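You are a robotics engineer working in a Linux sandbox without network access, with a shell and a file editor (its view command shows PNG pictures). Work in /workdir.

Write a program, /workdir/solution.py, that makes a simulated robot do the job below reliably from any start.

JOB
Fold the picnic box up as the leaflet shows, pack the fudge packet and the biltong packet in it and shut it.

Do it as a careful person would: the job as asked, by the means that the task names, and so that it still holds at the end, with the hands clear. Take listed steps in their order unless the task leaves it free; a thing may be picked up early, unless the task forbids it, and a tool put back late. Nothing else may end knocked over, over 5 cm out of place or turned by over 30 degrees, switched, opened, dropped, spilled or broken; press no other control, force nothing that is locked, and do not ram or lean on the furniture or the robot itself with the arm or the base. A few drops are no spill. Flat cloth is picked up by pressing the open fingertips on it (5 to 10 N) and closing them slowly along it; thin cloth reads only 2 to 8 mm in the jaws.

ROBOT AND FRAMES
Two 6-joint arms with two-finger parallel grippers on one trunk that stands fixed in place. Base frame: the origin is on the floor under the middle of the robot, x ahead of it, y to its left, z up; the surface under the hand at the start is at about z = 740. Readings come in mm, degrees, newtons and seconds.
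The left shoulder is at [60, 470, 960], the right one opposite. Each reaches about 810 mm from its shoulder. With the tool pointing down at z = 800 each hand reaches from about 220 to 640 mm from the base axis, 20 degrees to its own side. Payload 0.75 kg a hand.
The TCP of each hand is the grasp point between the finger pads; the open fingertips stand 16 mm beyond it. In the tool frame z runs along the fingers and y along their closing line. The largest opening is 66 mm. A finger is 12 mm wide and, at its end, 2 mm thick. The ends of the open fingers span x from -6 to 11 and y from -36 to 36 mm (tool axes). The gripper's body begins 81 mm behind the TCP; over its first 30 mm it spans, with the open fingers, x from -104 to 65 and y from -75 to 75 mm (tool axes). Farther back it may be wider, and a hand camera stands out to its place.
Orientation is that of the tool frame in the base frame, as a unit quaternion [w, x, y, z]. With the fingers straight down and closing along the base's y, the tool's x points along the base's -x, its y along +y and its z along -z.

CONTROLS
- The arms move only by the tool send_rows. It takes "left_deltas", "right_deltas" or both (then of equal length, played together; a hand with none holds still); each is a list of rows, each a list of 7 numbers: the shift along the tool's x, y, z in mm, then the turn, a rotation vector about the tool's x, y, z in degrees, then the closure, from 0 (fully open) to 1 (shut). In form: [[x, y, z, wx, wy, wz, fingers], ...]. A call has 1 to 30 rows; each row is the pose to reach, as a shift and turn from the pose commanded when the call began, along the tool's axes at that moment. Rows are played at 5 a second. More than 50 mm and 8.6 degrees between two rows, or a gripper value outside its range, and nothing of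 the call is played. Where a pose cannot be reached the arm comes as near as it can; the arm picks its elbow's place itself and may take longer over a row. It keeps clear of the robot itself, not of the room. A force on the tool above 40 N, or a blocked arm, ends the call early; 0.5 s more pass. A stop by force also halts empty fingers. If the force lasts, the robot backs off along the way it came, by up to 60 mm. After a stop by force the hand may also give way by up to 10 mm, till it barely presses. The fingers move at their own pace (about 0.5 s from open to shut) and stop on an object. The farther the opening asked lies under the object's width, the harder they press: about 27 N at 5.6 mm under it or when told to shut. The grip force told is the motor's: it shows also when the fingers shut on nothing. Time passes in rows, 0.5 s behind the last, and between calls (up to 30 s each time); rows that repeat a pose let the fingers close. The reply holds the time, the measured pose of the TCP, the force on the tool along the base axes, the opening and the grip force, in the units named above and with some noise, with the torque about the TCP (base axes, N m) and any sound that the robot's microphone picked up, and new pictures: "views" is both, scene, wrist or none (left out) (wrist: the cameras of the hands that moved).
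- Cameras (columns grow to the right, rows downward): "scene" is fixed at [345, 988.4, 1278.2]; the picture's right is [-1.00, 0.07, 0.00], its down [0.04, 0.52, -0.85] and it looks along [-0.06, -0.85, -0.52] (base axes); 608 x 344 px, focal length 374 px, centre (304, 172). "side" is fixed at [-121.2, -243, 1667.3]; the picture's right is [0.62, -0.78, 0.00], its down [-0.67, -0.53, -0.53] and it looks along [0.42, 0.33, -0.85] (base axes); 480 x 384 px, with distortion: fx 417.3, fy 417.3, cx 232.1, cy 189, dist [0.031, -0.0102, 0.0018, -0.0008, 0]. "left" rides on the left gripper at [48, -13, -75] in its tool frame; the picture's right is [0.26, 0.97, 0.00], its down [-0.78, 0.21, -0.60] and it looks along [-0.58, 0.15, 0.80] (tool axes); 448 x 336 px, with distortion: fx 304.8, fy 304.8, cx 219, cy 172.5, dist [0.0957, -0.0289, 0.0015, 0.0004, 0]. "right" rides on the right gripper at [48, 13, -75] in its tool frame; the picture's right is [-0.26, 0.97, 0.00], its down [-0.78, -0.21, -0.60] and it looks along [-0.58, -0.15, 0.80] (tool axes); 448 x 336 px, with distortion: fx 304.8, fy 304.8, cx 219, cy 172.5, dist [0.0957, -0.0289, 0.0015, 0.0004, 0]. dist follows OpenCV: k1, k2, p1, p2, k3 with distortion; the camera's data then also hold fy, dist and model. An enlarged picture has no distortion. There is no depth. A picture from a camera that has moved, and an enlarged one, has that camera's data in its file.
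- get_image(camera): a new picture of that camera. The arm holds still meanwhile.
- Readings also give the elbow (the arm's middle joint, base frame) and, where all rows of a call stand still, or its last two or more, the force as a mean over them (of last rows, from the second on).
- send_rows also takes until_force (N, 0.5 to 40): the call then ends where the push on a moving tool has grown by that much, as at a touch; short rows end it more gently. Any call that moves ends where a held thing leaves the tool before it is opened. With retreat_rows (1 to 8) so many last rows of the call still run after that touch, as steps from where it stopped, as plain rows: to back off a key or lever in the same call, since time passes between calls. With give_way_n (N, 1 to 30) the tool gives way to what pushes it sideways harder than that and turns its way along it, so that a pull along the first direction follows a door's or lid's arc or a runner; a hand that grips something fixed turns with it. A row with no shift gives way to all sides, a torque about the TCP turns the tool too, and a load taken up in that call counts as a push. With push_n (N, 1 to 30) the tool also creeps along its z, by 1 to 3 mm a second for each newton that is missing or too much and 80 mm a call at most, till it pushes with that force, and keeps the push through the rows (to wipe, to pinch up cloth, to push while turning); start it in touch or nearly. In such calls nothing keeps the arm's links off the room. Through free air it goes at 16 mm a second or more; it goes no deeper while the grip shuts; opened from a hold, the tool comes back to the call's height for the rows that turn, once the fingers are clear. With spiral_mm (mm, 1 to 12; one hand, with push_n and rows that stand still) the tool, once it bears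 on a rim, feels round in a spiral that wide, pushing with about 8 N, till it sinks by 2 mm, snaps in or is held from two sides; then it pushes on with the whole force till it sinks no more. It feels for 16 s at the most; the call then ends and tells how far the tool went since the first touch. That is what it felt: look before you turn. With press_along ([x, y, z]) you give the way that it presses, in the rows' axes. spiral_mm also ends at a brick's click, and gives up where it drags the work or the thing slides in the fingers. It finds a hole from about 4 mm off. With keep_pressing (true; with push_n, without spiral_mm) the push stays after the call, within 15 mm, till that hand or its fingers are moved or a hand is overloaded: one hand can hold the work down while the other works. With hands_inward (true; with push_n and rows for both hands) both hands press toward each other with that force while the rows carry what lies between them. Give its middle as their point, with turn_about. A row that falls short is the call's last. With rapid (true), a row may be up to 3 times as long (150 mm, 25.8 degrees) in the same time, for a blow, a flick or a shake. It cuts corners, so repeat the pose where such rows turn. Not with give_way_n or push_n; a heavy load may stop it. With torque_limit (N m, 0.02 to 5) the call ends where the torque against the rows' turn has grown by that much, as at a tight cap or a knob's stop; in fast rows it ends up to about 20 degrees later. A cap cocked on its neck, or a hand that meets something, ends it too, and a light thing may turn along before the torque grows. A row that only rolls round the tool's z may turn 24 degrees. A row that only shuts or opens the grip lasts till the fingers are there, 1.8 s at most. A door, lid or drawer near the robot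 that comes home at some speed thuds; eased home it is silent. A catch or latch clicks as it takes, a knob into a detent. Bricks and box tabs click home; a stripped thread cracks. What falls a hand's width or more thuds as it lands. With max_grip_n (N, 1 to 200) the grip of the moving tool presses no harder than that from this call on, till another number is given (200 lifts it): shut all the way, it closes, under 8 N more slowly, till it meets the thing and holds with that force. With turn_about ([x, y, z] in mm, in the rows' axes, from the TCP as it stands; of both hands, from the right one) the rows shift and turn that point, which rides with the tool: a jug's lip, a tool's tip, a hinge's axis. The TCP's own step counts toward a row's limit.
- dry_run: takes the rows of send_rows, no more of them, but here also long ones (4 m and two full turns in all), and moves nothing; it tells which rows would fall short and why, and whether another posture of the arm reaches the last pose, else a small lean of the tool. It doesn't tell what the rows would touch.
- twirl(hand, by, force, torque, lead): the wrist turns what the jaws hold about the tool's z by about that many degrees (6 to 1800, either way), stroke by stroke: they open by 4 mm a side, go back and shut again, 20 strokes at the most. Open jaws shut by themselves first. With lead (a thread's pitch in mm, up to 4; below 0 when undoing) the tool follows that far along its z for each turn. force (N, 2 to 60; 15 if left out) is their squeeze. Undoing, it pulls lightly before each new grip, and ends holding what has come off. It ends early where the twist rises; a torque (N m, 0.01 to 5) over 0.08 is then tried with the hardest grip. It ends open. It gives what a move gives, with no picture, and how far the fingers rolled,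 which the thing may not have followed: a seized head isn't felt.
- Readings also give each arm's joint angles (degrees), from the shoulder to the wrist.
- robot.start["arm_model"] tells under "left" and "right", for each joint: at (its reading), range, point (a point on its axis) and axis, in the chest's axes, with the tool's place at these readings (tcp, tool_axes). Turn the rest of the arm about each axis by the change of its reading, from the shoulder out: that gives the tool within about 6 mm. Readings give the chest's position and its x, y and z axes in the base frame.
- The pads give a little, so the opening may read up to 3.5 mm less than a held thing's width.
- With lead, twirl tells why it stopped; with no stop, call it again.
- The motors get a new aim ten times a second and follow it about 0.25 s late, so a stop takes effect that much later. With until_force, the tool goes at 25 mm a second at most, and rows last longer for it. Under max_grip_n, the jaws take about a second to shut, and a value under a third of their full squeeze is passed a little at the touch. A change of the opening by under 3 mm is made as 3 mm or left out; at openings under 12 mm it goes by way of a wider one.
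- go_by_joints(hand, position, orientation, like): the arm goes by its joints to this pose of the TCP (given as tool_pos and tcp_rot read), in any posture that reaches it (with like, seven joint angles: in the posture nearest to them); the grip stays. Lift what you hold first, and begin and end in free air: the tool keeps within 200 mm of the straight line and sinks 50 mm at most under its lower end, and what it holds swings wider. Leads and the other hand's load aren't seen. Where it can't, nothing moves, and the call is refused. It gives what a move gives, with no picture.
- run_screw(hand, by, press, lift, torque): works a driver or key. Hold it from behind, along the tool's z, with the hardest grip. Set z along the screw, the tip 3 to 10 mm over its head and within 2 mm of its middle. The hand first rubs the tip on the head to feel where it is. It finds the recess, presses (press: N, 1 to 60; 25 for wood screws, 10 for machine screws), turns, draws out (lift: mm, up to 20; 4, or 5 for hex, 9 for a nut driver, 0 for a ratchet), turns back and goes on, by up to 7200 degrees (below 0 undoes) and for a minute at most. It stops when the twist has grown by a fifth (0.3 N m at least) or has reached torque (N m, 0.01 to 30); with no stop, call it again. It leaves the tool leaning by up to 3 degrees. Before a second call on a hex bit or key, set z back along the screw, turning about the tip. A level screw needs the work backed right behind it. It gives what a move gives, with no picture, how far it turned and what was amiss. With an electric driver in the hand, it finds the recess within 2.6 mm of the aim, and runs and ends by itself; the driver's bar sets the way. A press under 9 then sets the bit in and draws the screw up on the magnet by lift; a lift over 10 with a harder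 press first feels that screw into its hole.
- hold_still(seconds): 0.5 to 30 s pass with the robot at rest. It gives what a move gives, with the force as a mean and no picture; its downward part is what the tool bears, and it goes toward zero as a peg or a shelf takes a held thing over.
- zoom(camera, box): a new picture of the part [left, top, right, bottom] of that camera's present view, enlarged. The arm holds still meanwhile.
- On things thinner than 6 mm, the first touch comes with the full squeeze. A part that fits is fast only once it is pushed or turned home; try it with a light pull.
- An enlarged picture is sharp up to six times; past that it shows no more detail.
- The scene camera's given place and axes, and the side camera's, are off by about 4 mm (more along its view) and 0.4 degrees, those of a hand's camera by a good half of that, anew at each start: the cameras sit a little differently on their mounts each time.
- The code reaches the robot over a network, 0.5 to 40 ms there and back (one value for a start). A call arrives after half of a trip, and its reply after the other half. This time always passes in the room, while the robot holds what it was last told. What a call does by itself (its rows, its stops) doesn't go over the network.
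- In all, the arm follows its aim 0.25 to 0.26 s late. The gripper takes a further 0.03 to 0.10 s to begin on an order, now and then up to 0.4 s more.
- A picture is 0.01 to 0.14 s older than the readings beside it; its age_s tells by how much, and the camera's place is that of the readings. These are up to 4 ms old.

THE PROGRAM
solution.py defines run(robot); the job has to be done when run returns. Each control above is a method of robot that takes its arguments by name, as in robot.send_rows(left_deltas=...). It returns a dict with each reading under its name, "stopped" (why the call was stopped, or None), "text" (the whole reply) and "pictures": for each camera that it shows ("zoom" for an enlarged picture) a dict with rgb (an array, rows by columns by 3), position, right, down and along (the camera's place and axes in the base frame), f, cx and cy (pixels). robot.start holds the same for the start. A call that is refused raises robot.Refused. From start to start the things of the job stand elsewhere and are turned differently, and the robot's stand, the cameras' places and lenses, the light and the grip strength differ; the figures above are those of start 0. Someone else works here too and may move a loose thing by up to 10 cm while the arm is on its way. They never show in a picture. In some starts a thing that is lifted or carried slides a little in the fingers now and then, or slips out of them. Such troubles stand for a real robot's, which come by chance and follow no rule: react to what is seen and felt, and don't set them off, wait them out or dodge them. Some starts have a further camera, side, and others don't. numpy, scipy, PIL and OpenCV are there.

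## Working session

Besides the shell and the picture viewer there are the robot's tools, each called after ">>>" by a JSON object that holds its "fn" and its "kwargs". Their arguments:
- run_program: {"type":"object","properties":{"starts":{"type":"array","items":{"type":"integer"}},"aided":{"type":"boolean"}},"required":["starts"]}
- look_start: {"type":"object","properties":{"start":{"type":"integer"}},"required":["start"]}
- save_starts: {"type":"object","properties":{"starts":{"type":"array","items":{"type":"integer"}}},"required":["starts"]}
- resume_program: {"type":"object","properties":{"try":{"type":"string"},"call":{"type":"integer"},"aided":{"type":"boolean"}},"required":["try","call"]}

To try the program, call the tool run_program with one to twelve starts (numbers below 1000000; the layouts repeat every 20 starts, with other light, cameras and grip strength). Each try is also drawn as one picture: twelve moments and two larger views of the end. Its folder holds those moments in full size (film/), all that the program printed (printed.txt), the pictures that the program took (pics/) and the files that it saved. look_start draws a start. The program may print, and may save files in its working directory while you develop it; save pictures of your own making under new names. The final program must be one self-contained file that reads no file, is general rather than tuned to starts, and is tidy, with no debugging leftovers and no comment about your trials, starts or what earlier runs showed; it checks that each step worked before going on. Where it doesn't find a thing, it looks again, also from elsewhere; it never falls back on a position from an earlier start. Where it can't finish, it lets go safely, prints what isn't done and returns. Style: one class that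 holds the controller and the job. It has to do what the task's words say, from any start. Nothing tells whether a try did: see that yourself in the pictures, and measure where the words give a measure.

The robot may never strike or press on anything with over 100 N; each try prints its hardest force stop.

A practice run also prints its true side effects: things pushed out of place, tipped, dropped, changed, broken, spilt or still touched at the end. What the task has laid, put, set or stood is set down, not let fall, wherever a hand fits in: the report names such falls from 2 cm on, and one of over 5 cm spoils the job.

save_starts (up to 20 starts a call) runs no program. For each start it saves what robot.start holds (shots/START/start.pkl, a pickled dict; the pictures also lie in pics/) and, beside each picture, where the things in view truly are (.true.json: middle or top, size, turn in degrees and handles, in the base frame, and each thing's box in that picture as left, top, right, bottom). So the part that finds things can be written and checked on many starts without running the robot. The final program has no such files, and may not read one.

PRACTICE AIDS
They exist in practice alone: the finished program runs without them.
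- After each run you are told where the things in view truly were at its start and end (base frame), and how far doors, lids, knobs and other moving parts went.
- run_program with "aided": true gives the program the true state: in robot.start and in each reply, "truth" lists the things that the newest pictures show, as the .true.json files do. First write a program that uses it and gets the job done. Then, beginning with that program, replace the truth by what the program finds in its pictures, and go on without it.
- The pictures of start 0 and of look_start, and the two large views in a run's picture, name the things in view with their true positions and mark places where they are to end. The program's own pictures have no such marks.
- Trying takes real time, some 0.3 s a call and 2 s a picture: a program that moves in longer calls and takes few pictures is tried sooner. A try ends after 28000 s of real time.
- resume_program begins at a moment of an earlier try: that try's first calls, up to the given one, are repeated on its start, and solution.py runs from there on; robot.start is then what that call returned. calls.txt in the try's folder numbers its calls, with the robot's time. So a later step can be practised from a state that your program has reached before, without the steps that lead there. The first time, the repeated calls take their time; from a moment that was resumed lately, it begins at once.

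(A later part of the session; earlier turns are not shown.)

```bash
cd /workdir; cat dev/st1.py dev/st2.py dev/st3.py dev/st4.py dev/st5.py
```

```text
def sd(a): return math.sin(math.radians(a))
def cd(a): return math.cos(math.radians(a))
class X:
    def __init__(s,c,cal):
        s.c=c; s.T=Two(c,cal); s.L,s.R=s.T.L,s.T.R; s.S=Scene(c,s.T)
    def W(s,*p): return s.S.W(*p)
    def look(s,tag,at=(0,0,40),w=400,cam='scene'): s.S.look(tag,cam,at,w); s.S.upd()
    def ang(s,n): return s.c.truth[n]['now']
    def go(s,a,wps,pt=Z3,mm=25,deg=6,dF=5,**kw): return s.T.go(a,a.line(wps,pt,mm,deg,dF),**kw)
    def hop(s,a,p,R,g,pt,z=830):
        p0,R0=a.goal(); p0=p0+R0@pt
        if p0[2]<z-3: s.go(a,[(A(p0[0],p0[1],z),None,None,Z3)],pt,dF=99)
        s.T.go(a,a.joint(A(p[0],p[1],max(z,p[2])),R,g,pt))
        if p[2]<z: s.go(a,[(p,)],pt,20)
    def hold(s,a,u,v,R,N=25,z=830,F=Z3):
        t=TIP(); s.hop(a,s.W(u,v,14),s.S.Q@R,1,t,z); s.go(a,[(s.W(u,v,2.8),),(None,None,None,F+A(0,0,-N))],t,5)
    def free(s,a,z=830):
        t=TIP(); s.go(a,[(None,None,None,Z3)],t,dF=10); p,R=a.goal(); p=p+R@t; s.go(a,[(A(p[0],p[1],z),)],t)
    def aside(s,a):
        k=1 if a.h=='left' else -1; s.free(a); R=a.goal()[1]; s.T.go(a,a.joint(A(350,s.S.B[1]+k*210,850),Rx(-k*20)@DOWN,None,TIP()))
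    def track(s,a,pts,R,side):
        # pts: (point, gap, force[, R]) for the finger on that side of the hand
        out=[]
        for p,g,F,*r in pts:
            R=r[0] if r else R; t=TIP(side*g/2); q=a.ik(p-R@t,R); F=A(*F); out.append((q,1-g/66,F,a.bend(q,F,t)))
        return out
    def off(s,a,o,n): return (a.at(o)-a.goal()[0]-a.goal()[1]@o)@n
    def wait(s,t): s.c.note(s.c.robot.hold_still(seconds=t))
    def side(s,k,presses=((145,10),)):
        name='right side' if k>0 else 'left side'; L,R=s.L,s.R; Q=s.S.Q; n=Q@A(k,0,0)
        s.hold(R,-60*k,0,Rx(35)@DOWN if k>0 else Rz(-15)@Rx(42)@Rz(15)@DOWN,F=3*n); hp=lambda:s.W(86.5*k,42,1.4); P=lambda b,r:arcp(hp(),n,b,r)[0]; N=lambda b:-n*sd(b)+A(0,0,cd(b))
        r,o,Rh=s.lift(L,P,n,53.2,-k,lambda:s.ang(name),G=58 if k>0 else 66,roll=4 if k>0 else 2); s.stroke(L,P,n,53.2,o,r,60)
        s.T.go(L,s.track(L,[(P(b,r),g,-H*n) for g,b,r,H in ((50,72,45,5),(42,85,42,4),(34,100,42,4),(26,112,42,4))],Rh,-k))
        for top,t in presses:
            s.T.go(L,s.track(L,[(P(b,43),22 if b<130 else 14,F*N(b)) for b,F in ((112,4),(122,4.5),(133,5),(139,6),(145,7),(150,11),(153,13)) if b<=top],Rh,-k))
            if t: s.wait(t)
            s.look(f'over {top} {t}',(60*k,0,40),300)
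            s.T.go(L,s.track(L,[(P(b,43),g,F*N(b)) for b,g,F in ((135,22,3),(120,26,1),(105,34,0),(90,42,0),(75,50,0),(65,58,0))],Rh,-k))
        s.go(L,[(P(65,43)+A(0,0,40),)],o); s.aside(L); s.free(R); s.look('rest',(60*k,0,40),300)
    def ear(s,a,ku,kv,tilt=20):
        name=f"{'right' if ku>0 else 'left'} {'back' if kv>0 else 'front'} ear"; Q=s.S.Q; sign=-ku*kv
        R=Q@Rx(-kv*tilt)@upright(A(ku,0,0),sign); R0=Q@Rx(-kv*tilt)@Ry(5*ku)@upright(A(ku,0,0),sign); P=lambda u,v,z:s.W(u*ku,v*kv,z); o=TIP(sign*22.5)
        s.hop(a,P(116,124,62),R0,1-45/66,o)
        s.go(a,[(P(116,124,15),),(P(88,126,15),),(P(75,122,15),),(P(64,113,16),),(P(57,100,18),R),(P(55,84,22),)],o,9)
        s.T.go(a,s.track(a,[(P(55,84,22),g,Z3) for g in (34,23,13,13)],R,sign)+s.track(a,[(P(u,v,24),g,Z3) for u,v,g in ((45,92,13),(48,100,13),(50,104,26),(51,105,40),(52,105,54),(52,105,66),(52,103,66),(51,97,66),(49,88,66),(48,78,66),(48,66,66),(50,54,66))],R,-sign))
        s.T.go(a,[(a.ik(P(87,54,24)-R@TIP(),R),g,Z3,np.zeros(6)) for g in (.2,.4,.6,.8,1,1,1)]); s.wait(2); s.look('flat',(70*ku,90*kv,30),260); print('   gap',s.c.r[a.h+'_finger_gap'],s.c.r[a.h+'_grasp_force'])
        s.T.go(a,a.stay(.6)+a.stay(.3)); s.go(a,[(P(87,54,90),)],TIP(),16); s.look(name)
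    def ears(s):
        L,R=s.L,s.R
        s.hold(R,0,-20,Rx(32)@DOWN,20); s.ear(L,1,1); s.ear(L,-1,1); s.aside(L); s.aside(R)
        s.hold(L,0,20,Rx(-32)@DOWN,20); s.ear(R,1,-1,32); s.ear(R,-1,-1,20); s.aside(R); s.free(L)
    def stroke(s,a,P,n,Ln,o,r,top,H=6):
        Z=A(0,0,1); e=P(r,Ln); h=min(e[2]-740,9); z=e[2]-740-h; out=P(0,Ln+8)
        s.go(a,[(out+Z*(z+3),),(out+Z*z,None,None,(0,0,-3 if z<.5 else 0))],o,5)
        V=7 if z<.5 else 1; s.go(a,[(e-Z*h,None,None,-H*n*.5-V*Z),(None,None,None,-H*n-V*Z),(None,None,None,-H*n)],o,3,dF=3)
        s.go(a,[(P(b,Ln)-Z*h,None,None,-H*n) for b in np.linspace(r+3,top,int((top-r)/6)+1)],o)
        print(f'   stroke from {r} to {top}: off {s.off(a,o,n):.1f} gf {s.c.r[a.h+"_grasp_force"]} tip',s.S.inv(a.at(o)))
    def lift(s,a,P,n,Ln,sign,rest,G=50,roll=5,H=6,top=40,need=6,pre=np.eye(3)):
        o=TIP(sign*G/2); R=pre@lean(n,-roll)@upright(n,sign); Z=A(0,0,1)
        s.hop(a,P(0,Ln+8)+Z*9,R,1-G/66,o)
        for k in range(6):
            r=rest()
            if r>=need: return r,o,R
            s.stroke(a,P,n,Ln,o,r,top,H)
            s.go(a,[(P(top*.6,Ln),None,None,-2*n),(P(top*.3,Ln+4),None,None,Z3),(P(0,Ln+10)+Z*10,)],o,8,dF=3); s.look('lift',s.S.inv(P(0,0)),260)
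        raise RuntimeError('no lift')
    def precrease(s,held=False):
        L,R=s.L,s.R; Q=s.S.Q; n=Q@A(0,-1,0); Z=A(0,0,1)
        if not held: s.hold(L,0,-103,Rx(-45)@DOWN)
        P=lambda b,r:arcp(s.W(0,-144.5,1.4)+6.8*(n*cd(b/2)+Z*sd(b/2)),n,b,r)[0]
        r0=s.lift(R,P,n,51.2,-1,lambda:s.ang('wall top')+s.ang('inner wall'),top=48,need=6,H=7,roll=15)[0]
        U=lean(n,-40)@upright(n,-1); G=24; o=TIP(-G/2); h=P(r0,51.2)[2]-740; r1=51.2-.8*h
        s.go(R,[(P(0,66)+Z*12,U,1-G/66),(P(0,62)+Z*3,),(P(0,60)+Z,None,None,(0,0,-2))],o,8)
        s.go(R,[(P(0,r1)+Z,None,None,-4*n-Z)]+[(P(b,r),None,None,-3*n) for b,r in ((6,r1-1),(14,min(r1-2,44)),(24,41),(36,40),(50,40),(65,40),(80,40),(95,40))],o,8,dF=2)
        s.T.go(R,s.track(R,[(P(b,38),g,3*(-n*sd(b)+Z*cd(b))) for b,g in ((105,18),(115,12),(125,6),(135,0),(143,0),(150,0))],U,-1)); o=TIP(); s.wait(3); s.look('pre',(0,-120,30),300)
        s.go(R,[(P(130,42),None,None,Z3),(P(95,45),),(P(70,60),),(P(70,60)+Z*30,)],o,15,dF=9); s.free(L); s.look('pre2',(0,-120,30),300)
    def front(s):
        L,R=s.L,s.R; Q=s.S.Q; n=Q@A(0,-1,0); Z=A(0,0,1); h0=s.W(0,-91.5,1.4); U=upright(n,-1); o=TIP(-33)
        s.hold(L,0,10,Rx(-35)@DOWN)
        P=lambda b,r:arcp(h0,n,b,r)[0]
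        s.hop(R,P(0,85)+Z*70,lean(n,-45)@U,0,o); s.go(R,[(P(0,85)+Z*20,),(P(0,70)+Z*5,),(P(0,64)+Z*1.5,None,None,(0,0,-3))],o,8); s.look('ready',(0,-120,30),300)
        s.go(R,[(P(0,55)+Z*1.5,None,None,-4*n-Z)]+[(P(b,r),None,None,-4*n) for b,r in ((8,52),(16,50),(25,47),(35,45))],o,4); s.look('35',(0,-120,30),300)
        s.go(R,[(P(b,44),None,None,-3.5*n) for b in (45,55,65,75,86)],o,6); s.look('86',(0,-90,30),300)
        D=lambda v,z:h0-n*v+Z*z; pts=[]
        for zo,vi,zi in ((42,46,82),(38,45,73),(35,43,65),(32,39,56),(30,35,48),(28,31,41),(28,27,36),(28,22,32),(28,17,29.5),(28,12,28)):
            vo=-3.5; pts.append((D(vo,zo),math.hypot(vi-vo,zi-zo),-4*n-Z*(zi<66)*3,lean(n,-math.degrees(math.atan2(zi-zo,vi-vo)))@U))
        for k in (0,5):
            s.T.go(R,s.track(R,pts[k:k+5],None,-1)); s.look('down',(0,-90,30),300); s.tips(R)
        s.go(R,[(D(3.4,20),U,None,-4*n)],TIP(),4); r=s.T.go(R,R.stay(1)*4); print(r['text']); s.look('pinch',(0,-90,30),300); s.tips(R)
        s.T.go(R,R.stay(.6)*2); s.go(R,[(None,None,None,Z3),(D(3.4,90),)],TIP()); s.look('front',(0,-90,30),300)
    def tips(s,a): s.S.tips(a)
    def drag(s,x,y,yaw,grips,N=12):
        t=TIP(); T=s.T; hands=[a for a,*_ in grips]; z=A(0,0,-N)
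        for a,u,v,R in grips: s.hop(a,s.W(u,v,14),R,1,t)
        T.settle(*hands); T.run(**{a.h[0].upper():a.line([(s.W(u,v,2.8),),(None,None,None,z)],t,5) for a,u,v,R in grips})
        loc=[s.S.inv(a.at(t)) for a in hands]; B1,Q1=A(x,y,740),Rz(yaw); mu=.3
        for it in range(5):
            now=[a.at(t) for a in hands]; end=[B1+Q1@p for p in loc]; err=max(np.linalg.norm((a-b)[:2]) for a,b in zip(now,end)); print('   drag',it,err,now)
            if err<3.5: break
            d0=now[0]-now[1]; d1=end[0]-end[1]; turn=math.degrees(math.atan2(d0[0]*d1[1]-d0[1]*d1[0],d0[:2]@d1[:2])); n=math.ceil(err/12)+1; P={}
            for a,p in zip(hands,now):
                m0,m1=sum(now)/2,sum(end)/2; way=[m0+(m1-m0)*f+Rz(turn*f)@(p-m0) for f in np.linspace(0,1,n+1)]; R=a.goal()[1]; P[a.h[0].upper()]=[]
                for p0,p1 in zip(way,way[1:]):
                    d=(p1-p0)*A(1,1,0); p1=A(p1[0],p1[1],742.8); P[a.h[0].upper()]+=s.track(a,[(p1,0,z+d/np.linalg.norm(d)*min(1,np.linalg.norm(d)*n/err*1.5)*mu*N)],R,1)
            T.run(**P); mu+=.08
        T.run(**{a.h[0].upper():s.track(a,[(A(*a.at(t)[:2],h),0,F) for h,F in ((742.8,z),(742.8,z/2),(744,Z3),(755,Z3),(785,Z3),(815,Z3))],a.goal()[1],1) for a in hands}); s.look('dragged',(0,50,0),700)
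    def limit(s,a,R,g,pt,y,z=740):
        # nearest x that the point can take
        p0,R0=s.c.cmd[a.h]; lo,hi=170,290
        while hi-lo>2:
            x=(lo+hi)/2; rows=[[float(v) for v in (*(R0.T@(A(*P)-R@pt-p0)),*lg(R0.T@R),g)] for P in ((330,y,860),(330,y,z),(x,y,z))]
            r=s.c.note(s.c.robot.dry_run(**{a.h+'_deltas':rows}))
            if any('short' in k for k in r): lo=x
            else: hi=x
        return hi
    def side2(s,k,top=145,t=10):
        name='right side' if k>0 else 'left side'; L,R=s.L,s.R; Q=s.S.Q; n=Q@A(k,0,0); Z=A(0,0,1)
        s.hold(R,-60*k,0,Rx(35)@DOWN if k>0 else Rz(-15)@Rx(42)@Rz(15)@DOWN,F=3*n); hp=lambda:s.W(86.5*k,15,1.4); P=lambda b,r:arcp(hp(),n,b,r)[0]; N=lambda b:-n*sd(b)+A(0,0,cd(b))
        o=A(8,0,16); Rh=Q@Rz(180)@DOWN
        s.hop(L,P(0,61)+Z*9,Rh,1,o)
        for i in range(4):
            r=s.ang(name)
            if r>6: break
            s.stroke(L,P,n,53.2,o,r,40); s.look('up',(86*k,15,20),200)
            s.go(L,[(P(24,53),None,None,-2*n),(P(12,57),None,None,Z3),(P(0,63)+Z*10,)],o,8,dF=3); s.look('lift',(86*k,15,20),200)
        else: raise RuntimeError('no lift')
        s.stroke(L,P,n,53.2,o,r,60); s.look('60',(86*k,15,20),200)
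        s.go(L,[(P(b,r),None,None,-H*n) for b,r,H in ((72,45,5),(85,42,4),(100,42,4))]+[(P(b,43),None,None,F*N(b)) for b,F in ((112,4),(122,4.5),(133,5),(139,6),(145,7))],o)
        s.wait(t); s.look(f'over {top} {t}',(60*k,0,40),300)
        s.go(L,[(P(b,43),None,None,F*N(b)) for b,F in ((135,3),(120,1),(105,0),(90,0),(75,0),(65,0))]+[(P(65,43)+Z*40,)],o); s.aside(L); s.free(R); s.look('rest',(60*k,0,40),300)
    def front2(s,held=False,F=5,dv=0,dz=0,fine=True):
        L,R=s.L,s.R; Q=s.S.Q; n=Q@A(0,-1,0); Z=A(0,0,1); U=upright(n,-1); lk=lambda t:s.look(t,(0,-100,40),300)
        if not held: s.hold(L,0,10,Rx(-35)@DOWN)
        P=lambda b,r:arcp(s.W(0,-91.5,1.4),n,b,r)[0]
        r0=s.lift(R,P,n,111,-1,lambda:s.ang('front wall')+(s.ang('wall top')+s.ang('inner wall'))/2,top=42,need=5,H=6,roll=15)[0]
        h0=s.W(0,-91.5+dv,1.4+dz); P=lambda b,r:arcp(h0,n,b,r)[0]; V=lambda a:lean(n,-a)@U; o=TIP(-25); e=P(r0,111)[2]-740; r1=111-.5*(e-3)
        s.go(R,[(P(0,121)+Z*3,V(28)),(P(0,r1)+Z*2,None,None,-2.5*n)],o,6)
        s.go(R,[(P(b,r),V(a),None,-2*n) for b,r,a in ((8,r1-4,30),(18,r1-8,35),(30,92,40),(45,88,45),(60,86,45),(72,86,45))],o,14); lk('72')
        s.go(R,[(P(50,95),None,None,Z3),(P(30,110),),(P(20,142),)],o,20); s.T.go(R,R.stay(1)*2); lk('rest'); r0=s.ang('front wall'); h0=s.W(0,-91.5+dv,1.4+dz)
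        fl=lambda b:P(b,111)-(n*cd(59)+Z*sd(59))*28 if b<59 else P(b,83+(b-59)*.3)
        s.go(R,[(fl(r0)+n*10,),(fl(r0),None,None,-2*n)],TIP(2),10)
        s.T.go(R,s.track(R,[(fl(b),float(np.clip((b-45)*1.4,0,50)),-2*n) for b in np.linspace(r0+5,88,9)],V(45),1)); lk('up')
        D=lambda v,z:h0-n*v+Z*z; pts=[]
        for vo,zo,vi,zi,H,V in ((-32,58,3,93,3,0),(-26,57,9,92,4,1),(-19,55,16,89,3,1),(-12,51,24,84,2,1),(-9,47,30,78,1,1),(-7,42,35,70,1,2),(-6,38,38,62,1,2),(-5,36,40,55,1,3),(-4,33,40,47,1,F),(-3,31,38,39,2,F),(-2,29,34,33,2,3),(-2,27,28,27,3,2),(-2,24,21,24,3,0),(-2,22,15,22,3,0)):
            pts.append((D(vo,zo),math.hypot(vi-vo,zi-zo),-H*n-Z*V,lean(n,-math.degrees(math.atan2(zi-zo,vi-vo)))@U))
        for i,j in ((0,5),(5,8),(8,11),(11,14)):
            s.T.go(R,s.track(R,pts[i:j],None,-1)); lk('down'); fine and s.tips(R)
        s.go(R,[(D(3.4,14),U,1-22/66,-2*n),(D(3.4,9),)],TIP(),4); lk('low'); r=s.T.go(R,R.stay(1)*4); print(r['text'][-300:]); lk('pinch'); s.tips(R)
        s.T.go(R,R.stay(.6)*2); s.go(R,[(None,None,None,Z3),(D(3.4,90),)],TIP()); lk('front')
    def nudge(s,a,k,v=30):
        n=s.S.Q@A(k,0,0); sg=1; R=s.S.Q@Rx(-15)@upright(A(1,0,0),sg); o=TIP(sg*k*20)
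        s.hop(a,s.W(108*k,v,42),R,1-40/66,o); s.go(a,[(s.W(87*k,v,42),)],o,5); s.go(a,[(s.W(98*k,v,45),),(s.W(98*k,v,90),)],o,15); s.look('nudge')
class X(X):
    def front2(s,held=False,dv=0,dz=0,fine=True,stop=False,up=4,a0=-12,a1=0,zt=15):
        L,R=s.L,s.R; Q=s.S.Q; n=Q@A(0,-1,0); Z=A(0,0,1); U=upright(n,-1); lk=lambda t:s.look(t,(0,-100,40),300)
        if not held: s.hold(L,0,40,Rx(-35)@DOWN,18)
        P=lambda b,r:arcp(s.W(0,-91.5,1.4),n,b,r)[0]
        r0=s.lift(R,P,n,111,-1,lambda:s.ang('front wall')+(s.ang('wall top')+s.ang('inner wall'))/2,top=42,need=3,H=6,roll=15)[0]
        h0=s.W(0,-91.5+dv,1.4+dz); P=lambda b,r:arcp(h0,n,b,r)[0]; V=lambda a:lean(n,-a)@U; o=TIP(-25); e=P(r0,111)[2]-740; r1=111-.5*(e-3)
        s.go(R,[(P(0,121)+Z*3,V(28)),(P(0,r1)+Z*2,None,None,-2.5*n)],o,6)
        s.go(R,[(P(b,r),V(a),None,-2*n) for b,r,a in ((8,r1-4,30),(18,r1-8,35),(30,92,40),(45,88,45),(60,86,45),(72,86,45))],o,14); lk('72')
        s.go(R,[(P(50,95),None,None,Z3),(P(30,110),),(P(20,142),)],o,20); s.T.go(R,R.stay(1)*2); lk('rest'); r0=s.ang('front wall'); h0=s.W(0,-91.5+dv,1.4+dz)
        fl=lambda b:P(b,111)-(n*cd(59)+Z*sd(59))*28 if b<59 else P(b,83+(b-59)*.3)
        s.go(R,[(fl(r0)+n*10,),(fl(r0),None,None,-2*n)],TIP(2),10)
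        s.T.go(R,s.track(R,[(fl(b),float(np.clip((b-45)*1.4,0,50)),-2*n) for b in np.linspace(r0+5,88,9)],V(45),1)); lk('up')
        D=lambda v,z:h0-n*v+Z*z; pts=[]
        for vo,zo,vi,zi,H,V in ((-32,58,3,93,3,0),(-26,56,10,93,4,1),(-20,52,18,90,3,1),(-14,47,26,85,2,1),(-11,42,33,79,1,1),(-9,36,39,71,1,2),(-7,30,43,62,1,2),(-6,25,45,54,1,3),(-5,21,45,46,1,4),(-4,18,43,37,1,4),(-3,16,39,29,1,3),(-2,15,34,23,2,2),(-2,15,29,18,3,1),(-2,15,25,15.5,3,0)):
            pts.append((D(vo,zo),math.hypot(vi-vo,zi-zo),-H*n-Z*V,lean(n,-math.degrees(math.atan2(zi-zo,vi-vo)))@U))
        for i,j in ((0,5),(5,8),(8,11),(11,14)):
            s.T.go(R,s.track(R,pts[i:j],None,-1)); lk('down'); fine and s.tips(R)
        tl=lambda a:lean(n,-a)@U; vo=lambda a:-2+min(a,0)*.65
        s.T.go(R,s.track(R,[(D(vo(a0*f),zt),25+abs(a0)*.6*f*(a0<0),-2*n,tl(a0*f)) for f in (.5,1)],U,-1)); lk('low')
        r=s.T.go(R,s.track(R,[(D(vo(a)+2*f,zt),g,-2*n+Z*up,tl(a)) for f,g in ((0,22),(.1,18),(.25,14),(.4,11),(.6,7.5),(.8,7.5),(1,7.5),(1,7.5)) for a in [a0+(a1-a0)*f]],U,-1)); lk('pinch'); fine and s.tips(R); s.hear(r)
        if stop: return
        for grip,push in ((200,12),(200,22),(200,26)):
            r=s.go(R,[(D(3.4,13),U,None,-2*n-Z*push)],TIP(),max_grip_n=grip); lk(f'low {grip} {push}'); fine and s.tips(R); s.hear(r)
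            if s.ang('wall top')>86: break
        s.go(R,[(D(3.4,13),U,None,-2*n)],TIP(),max_grip_n=200); lk('low')
        s.T.go(R,R.stay(.6)*2); s.go(R,[(None,None,None,Z3),(D(3.4,90),)],TIP()); lk('front')
    def hear(s,r):
        for k in r:
            if not k.startswith(('left','right','chest','time','stopped','text','pictures','truth')): print('   HEAR',k,r[k])
class X(X):
    def side(s,k,top=164,t=4):
        name='right side' if k>0 else 'left side'; L,R=s.L,s.R; Q=s.S.Q; n=Q@A(k,0,0)
        s.hold(R,-60*k,0,Rx(35)@DOWN if k>0 else Rz(-15)@Rx(42)@Rz(15)@DOWN,20,F=3*n); hp=lambda:s.W(86.5*k,42,1.4); P=lambda b,r:arcp(hp(),n,b,r)[0]; N=lambda b:-n*sd(b)+A(0,0,cd(b))
        r,o,Rh=s.lift(L,P,n,53.2,-k,lambda:s.ang(name),G=58 if k>0 else 66,roll=4 if k>0 else 2); s.stroke(L,P,n,53.2,o,r,60)
        s.T.go(L,s.track(L,[(P(b,r),g,-H*n) for g,b,r,H in ((50,72,45,5),(42,85,42,4),(34,100,42,4),(26,112,42,4))]+[(P(b,43),20,F*N(b)) for b,F in ((122,4.5),(133,5),(139,6),(145,8),(150,11),(155,14),(160,16))],Rh,-k))
        F=16; o=TIP(-k*10)
        for i in range(3):
            e=(L.at(o)-P(top,43))@A(0,0,1); print('   high by',round(e,1)); s.look('deep',(60*k,0,40),300); s.tips(L)
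            if e<2: break
            F=min(F+3,25); s.go(L,[(P(top,43),None,None,F*N(top))],o)
        s.wait(t); s.look(f'over {top} {t}',(60*k,0,40),300)
        s.T.go(L,s.track(L,[(P(b,43),g,F*N(b)) for b,g,F in ((148,20,6),(135,22,3),(120,26,1),(105,34,0),(92,42,0),(80,44,0))],Rh,-k))
        s.go(L,[(s.W(88*k,42,44),),(s.W(80*k,42,48),),(s.W(80*k,42,85),)],TIP(k*22),9); s.aside(L); s.free(R); s.look('rest',(60*k,0,40),300)
    def ear(s,a,ku,kv,tilt=20):
        name=f"{'right' if ku>0 else 'left'} {'back' if kv>0 else 'front'} ear"; Q=s.S.Q; sign=-ku*kv
        R=Q@Rx(-kv*tilt)@upright(A(ku,0,0),sign); R0=Q@Rx(-kv*tilt)@Ry(5*ku)@upright(A(ku,0,0),sign); P=lambda u,v,z:s.W(u*ku,v*kv,z); o=TIP(sign*27.5)
        s.hop(a,P(128,120,62),R0,1-55/66,o); s.go(a,[(P(128,120,15),)],o,12); o=TIP(sign*22.5)
        s.go(a,[(P(112,122,15),None,1-45/66),(P(88,126,15),),(P(75,122,15),),(P(64,113,16),),(P(57,100,18),R),(P(55,84,22),)],o,9)
        s.T.go(a,s.track(a,[(P(55,84,22),g,Z3) for g in (34,23,13,13)],R,sign)+s.track(a,[(P(u,v,24),g,Z3) for u,v,g in ((45,92,13),(48,100,13),(50,104,26),(51,105,40),(52,105,54),(52,105,66),(52,103,66),(51,97,66),(49,88,66),(48,78,66),(48,66,66),(50,54,66))],R,-sign))
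        s.T.go(a,[(a.ik(P(85,54,24)-R@TIP(),R),g,Z3,np.zeros(6)) for g in (.2,.4,.6,.8,1,1,1)]); s.wait(1); s.look('flat',(70*ku,90*kv,30),260); print('   gap',s.c.r[a.h+'_finger_gap'],s.c.r[a.h+'_grasp_force'])
        s.T.go(a,s.track(a,[(P(88,54,z),g,Z3) for g,z in ((14,24),(22,24),(30,28),(38,34),(44,44),(44,58),(44,74),(44,90))],R,sign)); s.look(name)
    def nudge(s,a,k,v=30,tilt=-15):
        n=s.S.Q@A(k,0,0); sg=1; R=s.S.Q@Rx(tilt)@upright(A(1,0,0),sg); o=TIP(sg*k*20)
        s.hop(a,s.W(106*k,v,42),R,1-40/66,o); s.go(a,[(s.W(86*k,v,42),None,None,-n)],o,5); s.look('pushed'); s.go(a,[(s.W(98*k,v,45),None,None,Z3),(s.W(98*k,v,90),)],o,15); s.look('nudge')
    def ears(s):
        L,R=s.L,s.R
        s.hold(L,0,20,Rx(-32)@DOWN,18); s.ear(R,1,-1,32); s.ear(R,-1,-1,20); s.aside(R); s.aside(L)
        s.hold(R,0,-20,Rx(32)@DOWN,18); s.ear(L,1,1); s.ear(L,-1,1); s.nudge(L,-1,50); s.nudge(L,1,50); s.aside(L); s.aside(R)
class X(X):
    def chain(s,b,l,along,out=0,u=0):
        # point on the lid: along from its crease, out from its middle plane
        t=b+l; return s.W(u,91.7+53*cd(b)+along*cd(t)+out*sd(t),1.4+53*sd(b)+along*sd(t)-out*cd(t))
    def dirn(s,t): return s.S.Q@A(0,cd(t),sd(t))
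    def tool(s,el): return s.S.Q@Rx(el-90)@DOWN
    def back(s,held=False,fold=130):
        L,R=s.L,s.R; Q=s.S.Q; n=Q@A(0,1,0); Z=A(0,0,1); lk=lambda t:s.look(t,(0,200,90),600)
        if not held: s.hold(R,0,58,Rx(33)@DOWN,18)
        P=lambda b,r:arcp(s.W(0,144.7,1.4),n,b,r)[0]
        rest=lambda:s.ang('back wall')*1.24+s.ang('lid')+s.ang('lid flap')*.2
        r0=s.lift(L,P,n,216.8,1,rest,top=42,need=1.6,H=4,roll=15)[0]
        o=TIP(25); T=s.tool; s.go(L,[(P(0,229)+Z*3,T(62)),(P(0,217-.45*217*sd(r0))+Z*2,None,None,-1.5*n)],o,8)
        s.go(L,[(P(b,r),T(a),None,Z3) for b,r,a in ((r0+3,208,55),(14,204,48),(24,198,42),(36,190,38))],o,14); lk('scooped')
        s.T.go(L,s.track(L,[(P(36,190),g,Z3) for g in (38,26,14,4,0,0,0)],T(38),1)); lk('gripped'); s.tips(L)
        def pose(b,l,f,F=0): return (s.chain(b,l,173.4)+s.dirn(b+l+f)*16,T(b+l+f),None,s.dirn(b+l)*F)
        s.go(L,[pose(0,37,0),pose(10,32,0,4),pose(25,22,0,5),pose(45,10,0,4),pose(70,4,0,3),pose(90,0,0,2)],TIP(),22); s.wait(1); lk('back up')
        s.go(L,[pose(60,5,35),pose(35,8,75),pose(12,5,fold-25),pose(8,4,fold)],TIP(),25); s.wait(2); lk('flap')
        s.go(L,[pose(20,6,95),pose(33,10,66)],TIP(),25); s.T.go(L,L.stay(.5)*2); s.go(L,[(pose(33,10,66)[0]+s.dirn(109)*55,)],TIP()); lk('rest')
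    def wing(s,k,top=170,t=3,H=6):
        name='right lid wing' if k>0 else 'left lid wing'; L=s.L; Q=s.S.Q; n=Q@A(k,0,0); sign=-k; Ln=44.5
        P=lambda b,r:arcp(s.W(82.2*k,245,1.4),n,b,r)[0]; N=lambda b:-n*sd(b)+A(0,0,cd(b)); at=s.S.inv(P(0,0)); lk=lambda t:s.look(t,at,300)
        r,o,Rh=s.lift(L,P,n,Ln,sign,lambda:s.ang(name),G=50 if k>0 else 63,roll=4 if k>0 else 2,H=H); s.stroke(L,P,n,Ln,o,r,60)
        s.T.go(L,s.track(L,[(P(b,Ln-r),g,-H*n) for g,b,r,H in ((50,72,8,5),(42,85,11,4),(34,100,11,4),(26,112,11,4))]+[(P(b,Ln-10),g,F*N(b)) for b,g,F in ((122,20,4.5),(133,14,5),(143,14,6),(153,14,7),(163,14,8),(170,14,10)) if b<=top],Rh,sign))
        s.wait(t); lk(f'over {top}'); s.tips(L)
        s.T.go(L,s.track(L,[(P(b,Ln-10),g,F*N(b)) for b,g,F in ((155,14,5),(138,14,2),(120,26,1),(105,34,0),(90,38,0),(75,40,0))],Rh,sign))
        p=L.at(TIP(sign*20)); s.go(L,[(A(p[0],p[1],830),)],TIP(sign*20)); lk(name)
    def flatten(s,v=200):
        R=s.R; Q=s.S.Q; t=TIP(); b,l=s.ang('back wall'),s.ang('lid'); Rh=Q@Rx(35)@Rz(-90)@DOWN; a=v-144.7
        s.hop(R,s.chain(b,l,a,-22),Rh,1,t,880); s.go(R,[(s.chain(b*f,l*f,a,-1.4),) for f in np.linspace(1,0,6)]+[(None,None,None,(0,0,-18))],t,12); s.look('held',(0,150,40),500)
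    def away(s,a,z=880):
        k=1 if a.h=='left' else -1; s.free(a,z); s.T.go(a,a.joint(s.W(0,470 if k>0 else -200,z-740),Rx(-k*25)@DOWN,None,TIP()))
    def slide(s,x,y,yaw=0):
        R=s.R; p=A(0,-88,24); U=lambda Q:Q@Rx(6)@DOWN
        s.hop(R,s.W(*p),U(s.S.Q),1-36/66,TIP()); s.T.go(R,R.stay(1)*3)
        s.go(R,[(A(x,y,740)+Rz(yaw)@p,U(Rz(yaw)))],TIP(),14,3); s.T.settle(R); s.T.go(R,R.stay(.5)*2); s.free(R,840); s.look('slid',(0,50,40),600)
    def close(s,al=24,l0=48):
        L,R=s.L,s.R; Q=s.S.Q; T=s.tool; t=TIP(); lk=lambda t:s.look(t,(0,30,90),560); v=Q@A(0,1,0)
        s.hop(R,s.W(0,-106,30),T(135),1,t,850); s.go(R,[(s.W(0,-94.5,30),)],t,6)
        s.hop(L,s.W(0,345,42),T(30),1,t,850); s.go(L,[(s.W(0,290,42),)],t); lk('under')
        s.go(L,[(s.chain(b,l,a,2.5),T(e)) for b,l,a,e in ((30,8,160,25),(45,12,140,20),(62,15,105,20),(80,15,60,22),(90,12,25,25))],t,22); lk('up')
        s.go(L,[(s.chain(91,l,a,2.5),T(e),None,-v*F) for l,a,e,F in ((15,l0,28,1),(30,l0,32,1.5),(45,l0,40,2),(56,l0,46,2),(90-al,l0,52,1))],t,8); lk('ajar')
        p=lambda f,z:s.W(0,91.7-f,54.4+z)
        s.go(R,[(p(215,-20),),(p(215,26),T(145)),(p(185,28),),(p(166,26),)],t,12); lk('tucked')
        s.T.run(L=L.line([(s.chain(90,83,l0,2),T(56))],t,2.6),R=R.line([(p(167,13),)],t,2.2)); lk('in')
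        s.go(R,[(p(200,16),),(p(200,70),),(p(140,70),T(120))],t,16); lk('free')
        s.go(R,[(p(140,20),),(p(140,-1),None,None,(0,0,-3))],t,8); lk('pressed')
        s.free(L,880); s.free(R,880); s.wait(3); lk('shut')
class X(X):
    def flatten(s,v=205,u=0,F=Z3):
        R=s.R; Q=s.S.Q; t=TIP(); b,l=s.ang('back wall'),s.ang('lid'); Rh=Q@Rx(35)@Rz(-90)@DOWN; a=v-144.7
        s.hop(R,s.chain(b,l,a,-22,u),Rh,1,t,880); s.go(R,[(s.chain(b*f,l*f,a,-1.4,u),) for f in np.linspace(1,0,6)]+[(None,None,None,A(0,0,-20)+F)],t,12); s.look('held',(0,150,40),500)
    def wing(s,k,top=170,t=3,H=5,v=245):
        name='right lid wing' if k>0 else 'left lid wing'; L=s.L; Q=s.S.Q; n=Q@A(k,0,0); sign=-k; Ln=44.5
        s.go(s.R,[(None,None,None,A(0,0,-20)+H*.45*n)],TIP())
        P=lambda b,r:arcp(s.W(82.2*k,v,1.4),n,b,r)[0]; N=lambda b:-n*sd(b)+A(0,0,cd(b)); at=s.S.inv(P(0,0)); lk=lambda t:s.look(t,at,300)
        r,o,Rh=s.lift(L,P,n,Ln,sign,lambda:s.ang(name),G=50 if k>0 else 58,roll=4,H=H); s.stroke(L,P,n,Ln,o,r,60,H)
        s.T.go(L,s.track(L,[(P(b,Ln-r),g,-H*n) for g,b,r,H in ((50,72,6,4),(42,85,8,3),(34,100,8,3),(26,112,8,3))]+[(P(b,Ln-9),g,F*N(b)) for b,g,F in ((122,20,3.5),(133,14,4),(143,14,5),(153,14,6),(163,14,7),(170,14,9)) if b<=top],Rh,sign))
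        s.wait(t); lk(f'over {top}'); s.tips(L)
        s.T.go(L,s.track(L,[(P(b,Ln-10),g,F*N(b)) for b,g,F in ((155,14,4),(138,14,2),(120,26,1),(105,34,0),(90,38,0),(75,40,0))],Rh,sign))
        p=L.at(TIP(sign*20)); s.go(L,[(A(p[0],p[1],830),)],TIP(sign*20)); lk(name)
    def pack(s,name,u,tilt=25):
        R=s.R; t=s.c.truth[name]; c=A(*t['centre']); c[2]=740; w=45 if 'fudge' in name else 50; yaw=(t['yaw']-90+90)%180-90
        U=lambda Q:Q@Rx(tilt)@Rz(-90)@DOWN; Q0=Rz(yaw); t=TIP(); Z=A(0,0,1); o=A(2.5,0,8)
        s.hop(R,c+Z*50,U(Q0),0,o,840); s.T.settle(R); s.go(R,[(c+Z*12,)],o,10); s.T.go(R,R.stay(1)*7,max_grip_n=5.5); s.tips(R); s.look('grip',s.S.inv(c),300)
        s.go(R,[(c+Z*22,),(c+Z*25,)],o,5); s.tips(R); s.go(R,[(s.W(u,-175,25),U(s.S.Q)),(s.W(u,-170,80),),(s.W(u,-3,80),)],o,25,6); s.T.settle(R); s.look('over',(0,0,40),400)
        s.go(R,[(s.W(u,-3,25),),(s.W(u,-3,14),)],o,8); s.T.go(R,R.stay(1-(w+10)/66)*3); s.go(R,[(s.W(u,-3,100),)],o,15,max_grip_n=200); s.look('packed',(0,0,40),400)
        t=s.c.truth[name]; print(name,s.S.inv(A(*t['centre'])),t['yaw'],t['tilt'])
    def close(s,al=24,l0=48):
        L,R=s.L,s.R; Q=s.S.Q; T=s.tool; t=TIP(); lk=lambda t:s.look(t,(0,30,90),560); v=Q@A(0,1,0); Z=A(0,0,1)
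        s.hop(R,s.W(0,-106,30),T(135),1,t,850); s.go(R,[(s.W(0,-94.5,30),)],t,6)
        b,l=s.ang('back wall'),s.ang('lid'); E=s.S.inv(s.chain(b,l,173.4,1.4)); z=max(3,E[2]-45); d=min(.42*(E[2]-z),20)
        s.hop(L,s.W(0,E[1]+30,z),T(48),1,t,870); s.go(L,[(s.W(0,E[1]-d,z),)],t,10); lk('under')
        s.go(L,[(s.chain(b,l,173.4-d-4,2.5),T(42))]+[(s.chain(b,l,a,2.5),T(e)) for b,l,a,e in ((max(b+8,28),l+2,150,30),(45,12,135,20),(62,15,105,20),(80,15,60,22),(90,12,25,25))],t,22); lk('up')
        s.go(L,[(s.chain(91,l,a,2.5),T(e),None,-v*F) for l,a,e,F in ((15,l0,28,1),(30,l0,32,1.5),(45,l0,40,2),(56,l0,46,2),(90-al,l0,52,1))],t,8); lk('ajar')
        p=lambda f,z:s.W(0,91.7-f,54.4+z)
        s.go(R,[(p(215,-20),),(p(215,26),T(145)),(p(185,28),),(p(166,26),)],t,12); lk('tucked')
        s.T.run(L=L.line([(s.chain(90,83,l0,2),T(56))],t,2.6),R=R.line([(p(167,13),)],t,2.2)); lk('in')
        s.go(R,[(p(200,16),),(p(200,70),),(p(140,70),T(120))],t,16); lk('free')
        s.go(R,[(p(140,20),),(p(140,-1),None,None,(0,0,-3))],t,8); lk('pressed')
        s.free(L,880); s.free(R,880); s.wait(3); lk('shut')
    def span(s,a,pts,F=Z3):
        # pts: (+y tip, -y tip) as (forward of the lid's crease, z)
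        out=[]
        for (f1,z1),(f0,z0) in pts:
            out.append((s.W(0,91.7-f1,z1),min(66,math.hypot(f0-f1,z1-z0)),F,s.tool(90+math.degrees(math.atan2(z1-z0,f0-f1)))))
        return s.track(a,out,None,1)
    def lidup(s):
        L,R=s.L,s.R; Q=s.S.Q; T=s.tool; t=TIP(); lk=lambda t:s.look(t,(0,30,90),560); v=Q@A(0,1,0); Z=A(0,0,1)
        s.hop(R,s.W(0,-108,30),T(135),1,t,850); s.go(R,[(s.W(0,-95,30),)],t,6)
        b,l=s.ang('back wall'),s.ang('lid'); E=s.S.inv(s.chain(b,l,173.4,1.4)); z=max(3,E[2]-45); d=min(.42*(E[2]-z),20)
        s.hop(L,s.W(0,E[1]+30,z),T(48),1,t,870); s.go(L,[(s.W(0,E[1]-d,z),)],t,10); lk('under')
        s.go(L,[(s.chain(b,l,173.4-d-4,2.5),T(42))]+[(s.chain(b,l,a,2.5),T(e)) for b,l,a,e in ((max(b+8,28),l+2,150,30),(45,10,130,20),(62,12,95,20),(76,14,60,24),(84,16,46,28))],t,20); lk('up')
        s.T.go(L,s.track(L,[(s.chain(b,l,44,2),g,-F*v,T(e)) for b,l,g,e,F in ((86,18,14,30,1),(88,20,28,30,1),(89,23,42,30,1.5),(90,26,54,30,1.5),(90,30,63,31,2),(91,35,63,31,2),(91,40,63,31,2),(91,45,63,31,2),(91,50,62,34,2),(91,55,62,37,2),(91,59,61,39,2),(91,62,61,41,2))],None,-1)); lk('ajar'); s.tips(L)
        s.go(L,[(None,None,None,Z3)])
    def tuck(s):
        L,R=s.L,s.R; Q=s.S.Q; T=s.tool; t=TIP(); lk=lambda t:s.look(t,(0,30,90),560); v=Q@A(0,1,0); Z=A(0,0,1)
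        s.go(R,[(s.W(0,-135,34),),(s.W(0,-145,110),T(120))],t); lk('off')
        B=lambda al,r=135:A(r*cd(al)-1.4*sd(al),54.4+r*sd(al)+1.4*cd(al)); P=lambda al,g,e,r=135:(B(al,r),B(al,r)+g*A(cd(e),-sd(e)))
        Fl=lambda al,f,d:A(173.4*cd(al)+d*cd(f-al)+1.4*sd(f-al),54.4+173.4*sd(al)-d*sd(f-al)+1.4*cd(f-al))
        s.go(R,[(s.W(0,91.7-150,190),T(95),0),(s.W(0,91.7-B(46,142)[0],B(46,142)[1]),T(85))],TIP(33))
        s.T.go(R,s.span(R,[(B(a,142),Fl(a,40,31)) for a in (42,38,35,32,30,29,29)])); lk('on lid'); s.go(L,[(None,None,None,-2*v)])
        s.T.go(R,s.span(R,[(B(b,r),Fl(a,f,d)) for b,r,a,f,d in ((29,142,29,48,31),(29,142,28.5,58,31),(29,141,28,68,31),(29,140,27.5,78,31),(28.5,138,27,88,31),(28,136,26,98,32),(27.5,134,25,107,33),(27,132,24,115,34),(26,132,23,123,35),(25,132,22,127,35))])); lk('pinched'); s.tips(R)
        s.T.go(R,s.span(R,[(B(a,132),q) for a,q in ((22,(152,79)),(18,(154,72)),(15,(156,66)),(13,(158,63)),(11,(161,62)),(9,(165,61)))])); lk('in'); s.tips(R); s.go(L,[(None,None,None,Z3)])
        s.T.go(R,s.span(R,[(B(a,132),q) for a,q in ((8,(172,63)),(7,(180,64)),(6,(188,64)),(4,(195,63)),(2,(196,60)))])+s.span(R,[P(0,64,0,132)]*3,-3*Z)); lk('pressed'); s.tips(R)
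        p=L.at(t); s.go(L,[(p+v*40+Z*40,),(p+v*80+Z*120,)],t); s.free(R,880); s.wait(3); lk('shut')
    def stroke(s,a,P,n,Ln,o,r,top,H=6):
        Z=A(0,0,1); e=P(r,Ln); h=min(e[2]-740,9); z=e[2]-740-h; out=P(0,Ln+8)
        if r>6: H=min(H,5)
        s.go(a,[(out+Z*(z+3),),(out+Z*z,None,None,(0,0,-3 if z<.5 else 0))],o,5)
        V=2 if z<.5 else 0; s.go(a,[(e-Z*h,None,None,-H*n*.5-V*Z),(None,None,None,-H*n-V*Z),(None,None,None,-H*n)],o,3,dF=3); g0=s.c.r[a.h+"_grasp_force"]
        s.go(a,[(P(b,Ln)-Z*h,None,None,-np.interp(b,(22,40),(H,min(H,5)))*n) for b in np.linspace(r+3,top,int((top-r)/6)+1)],o)
        print(f'   stroke from {r} to {top}: off {s.off(a,o,n):.1f} gf {g0} {s.c.r[a.h+"_grasp_force"]} tip',s.S.inv(a.at(o)))
```

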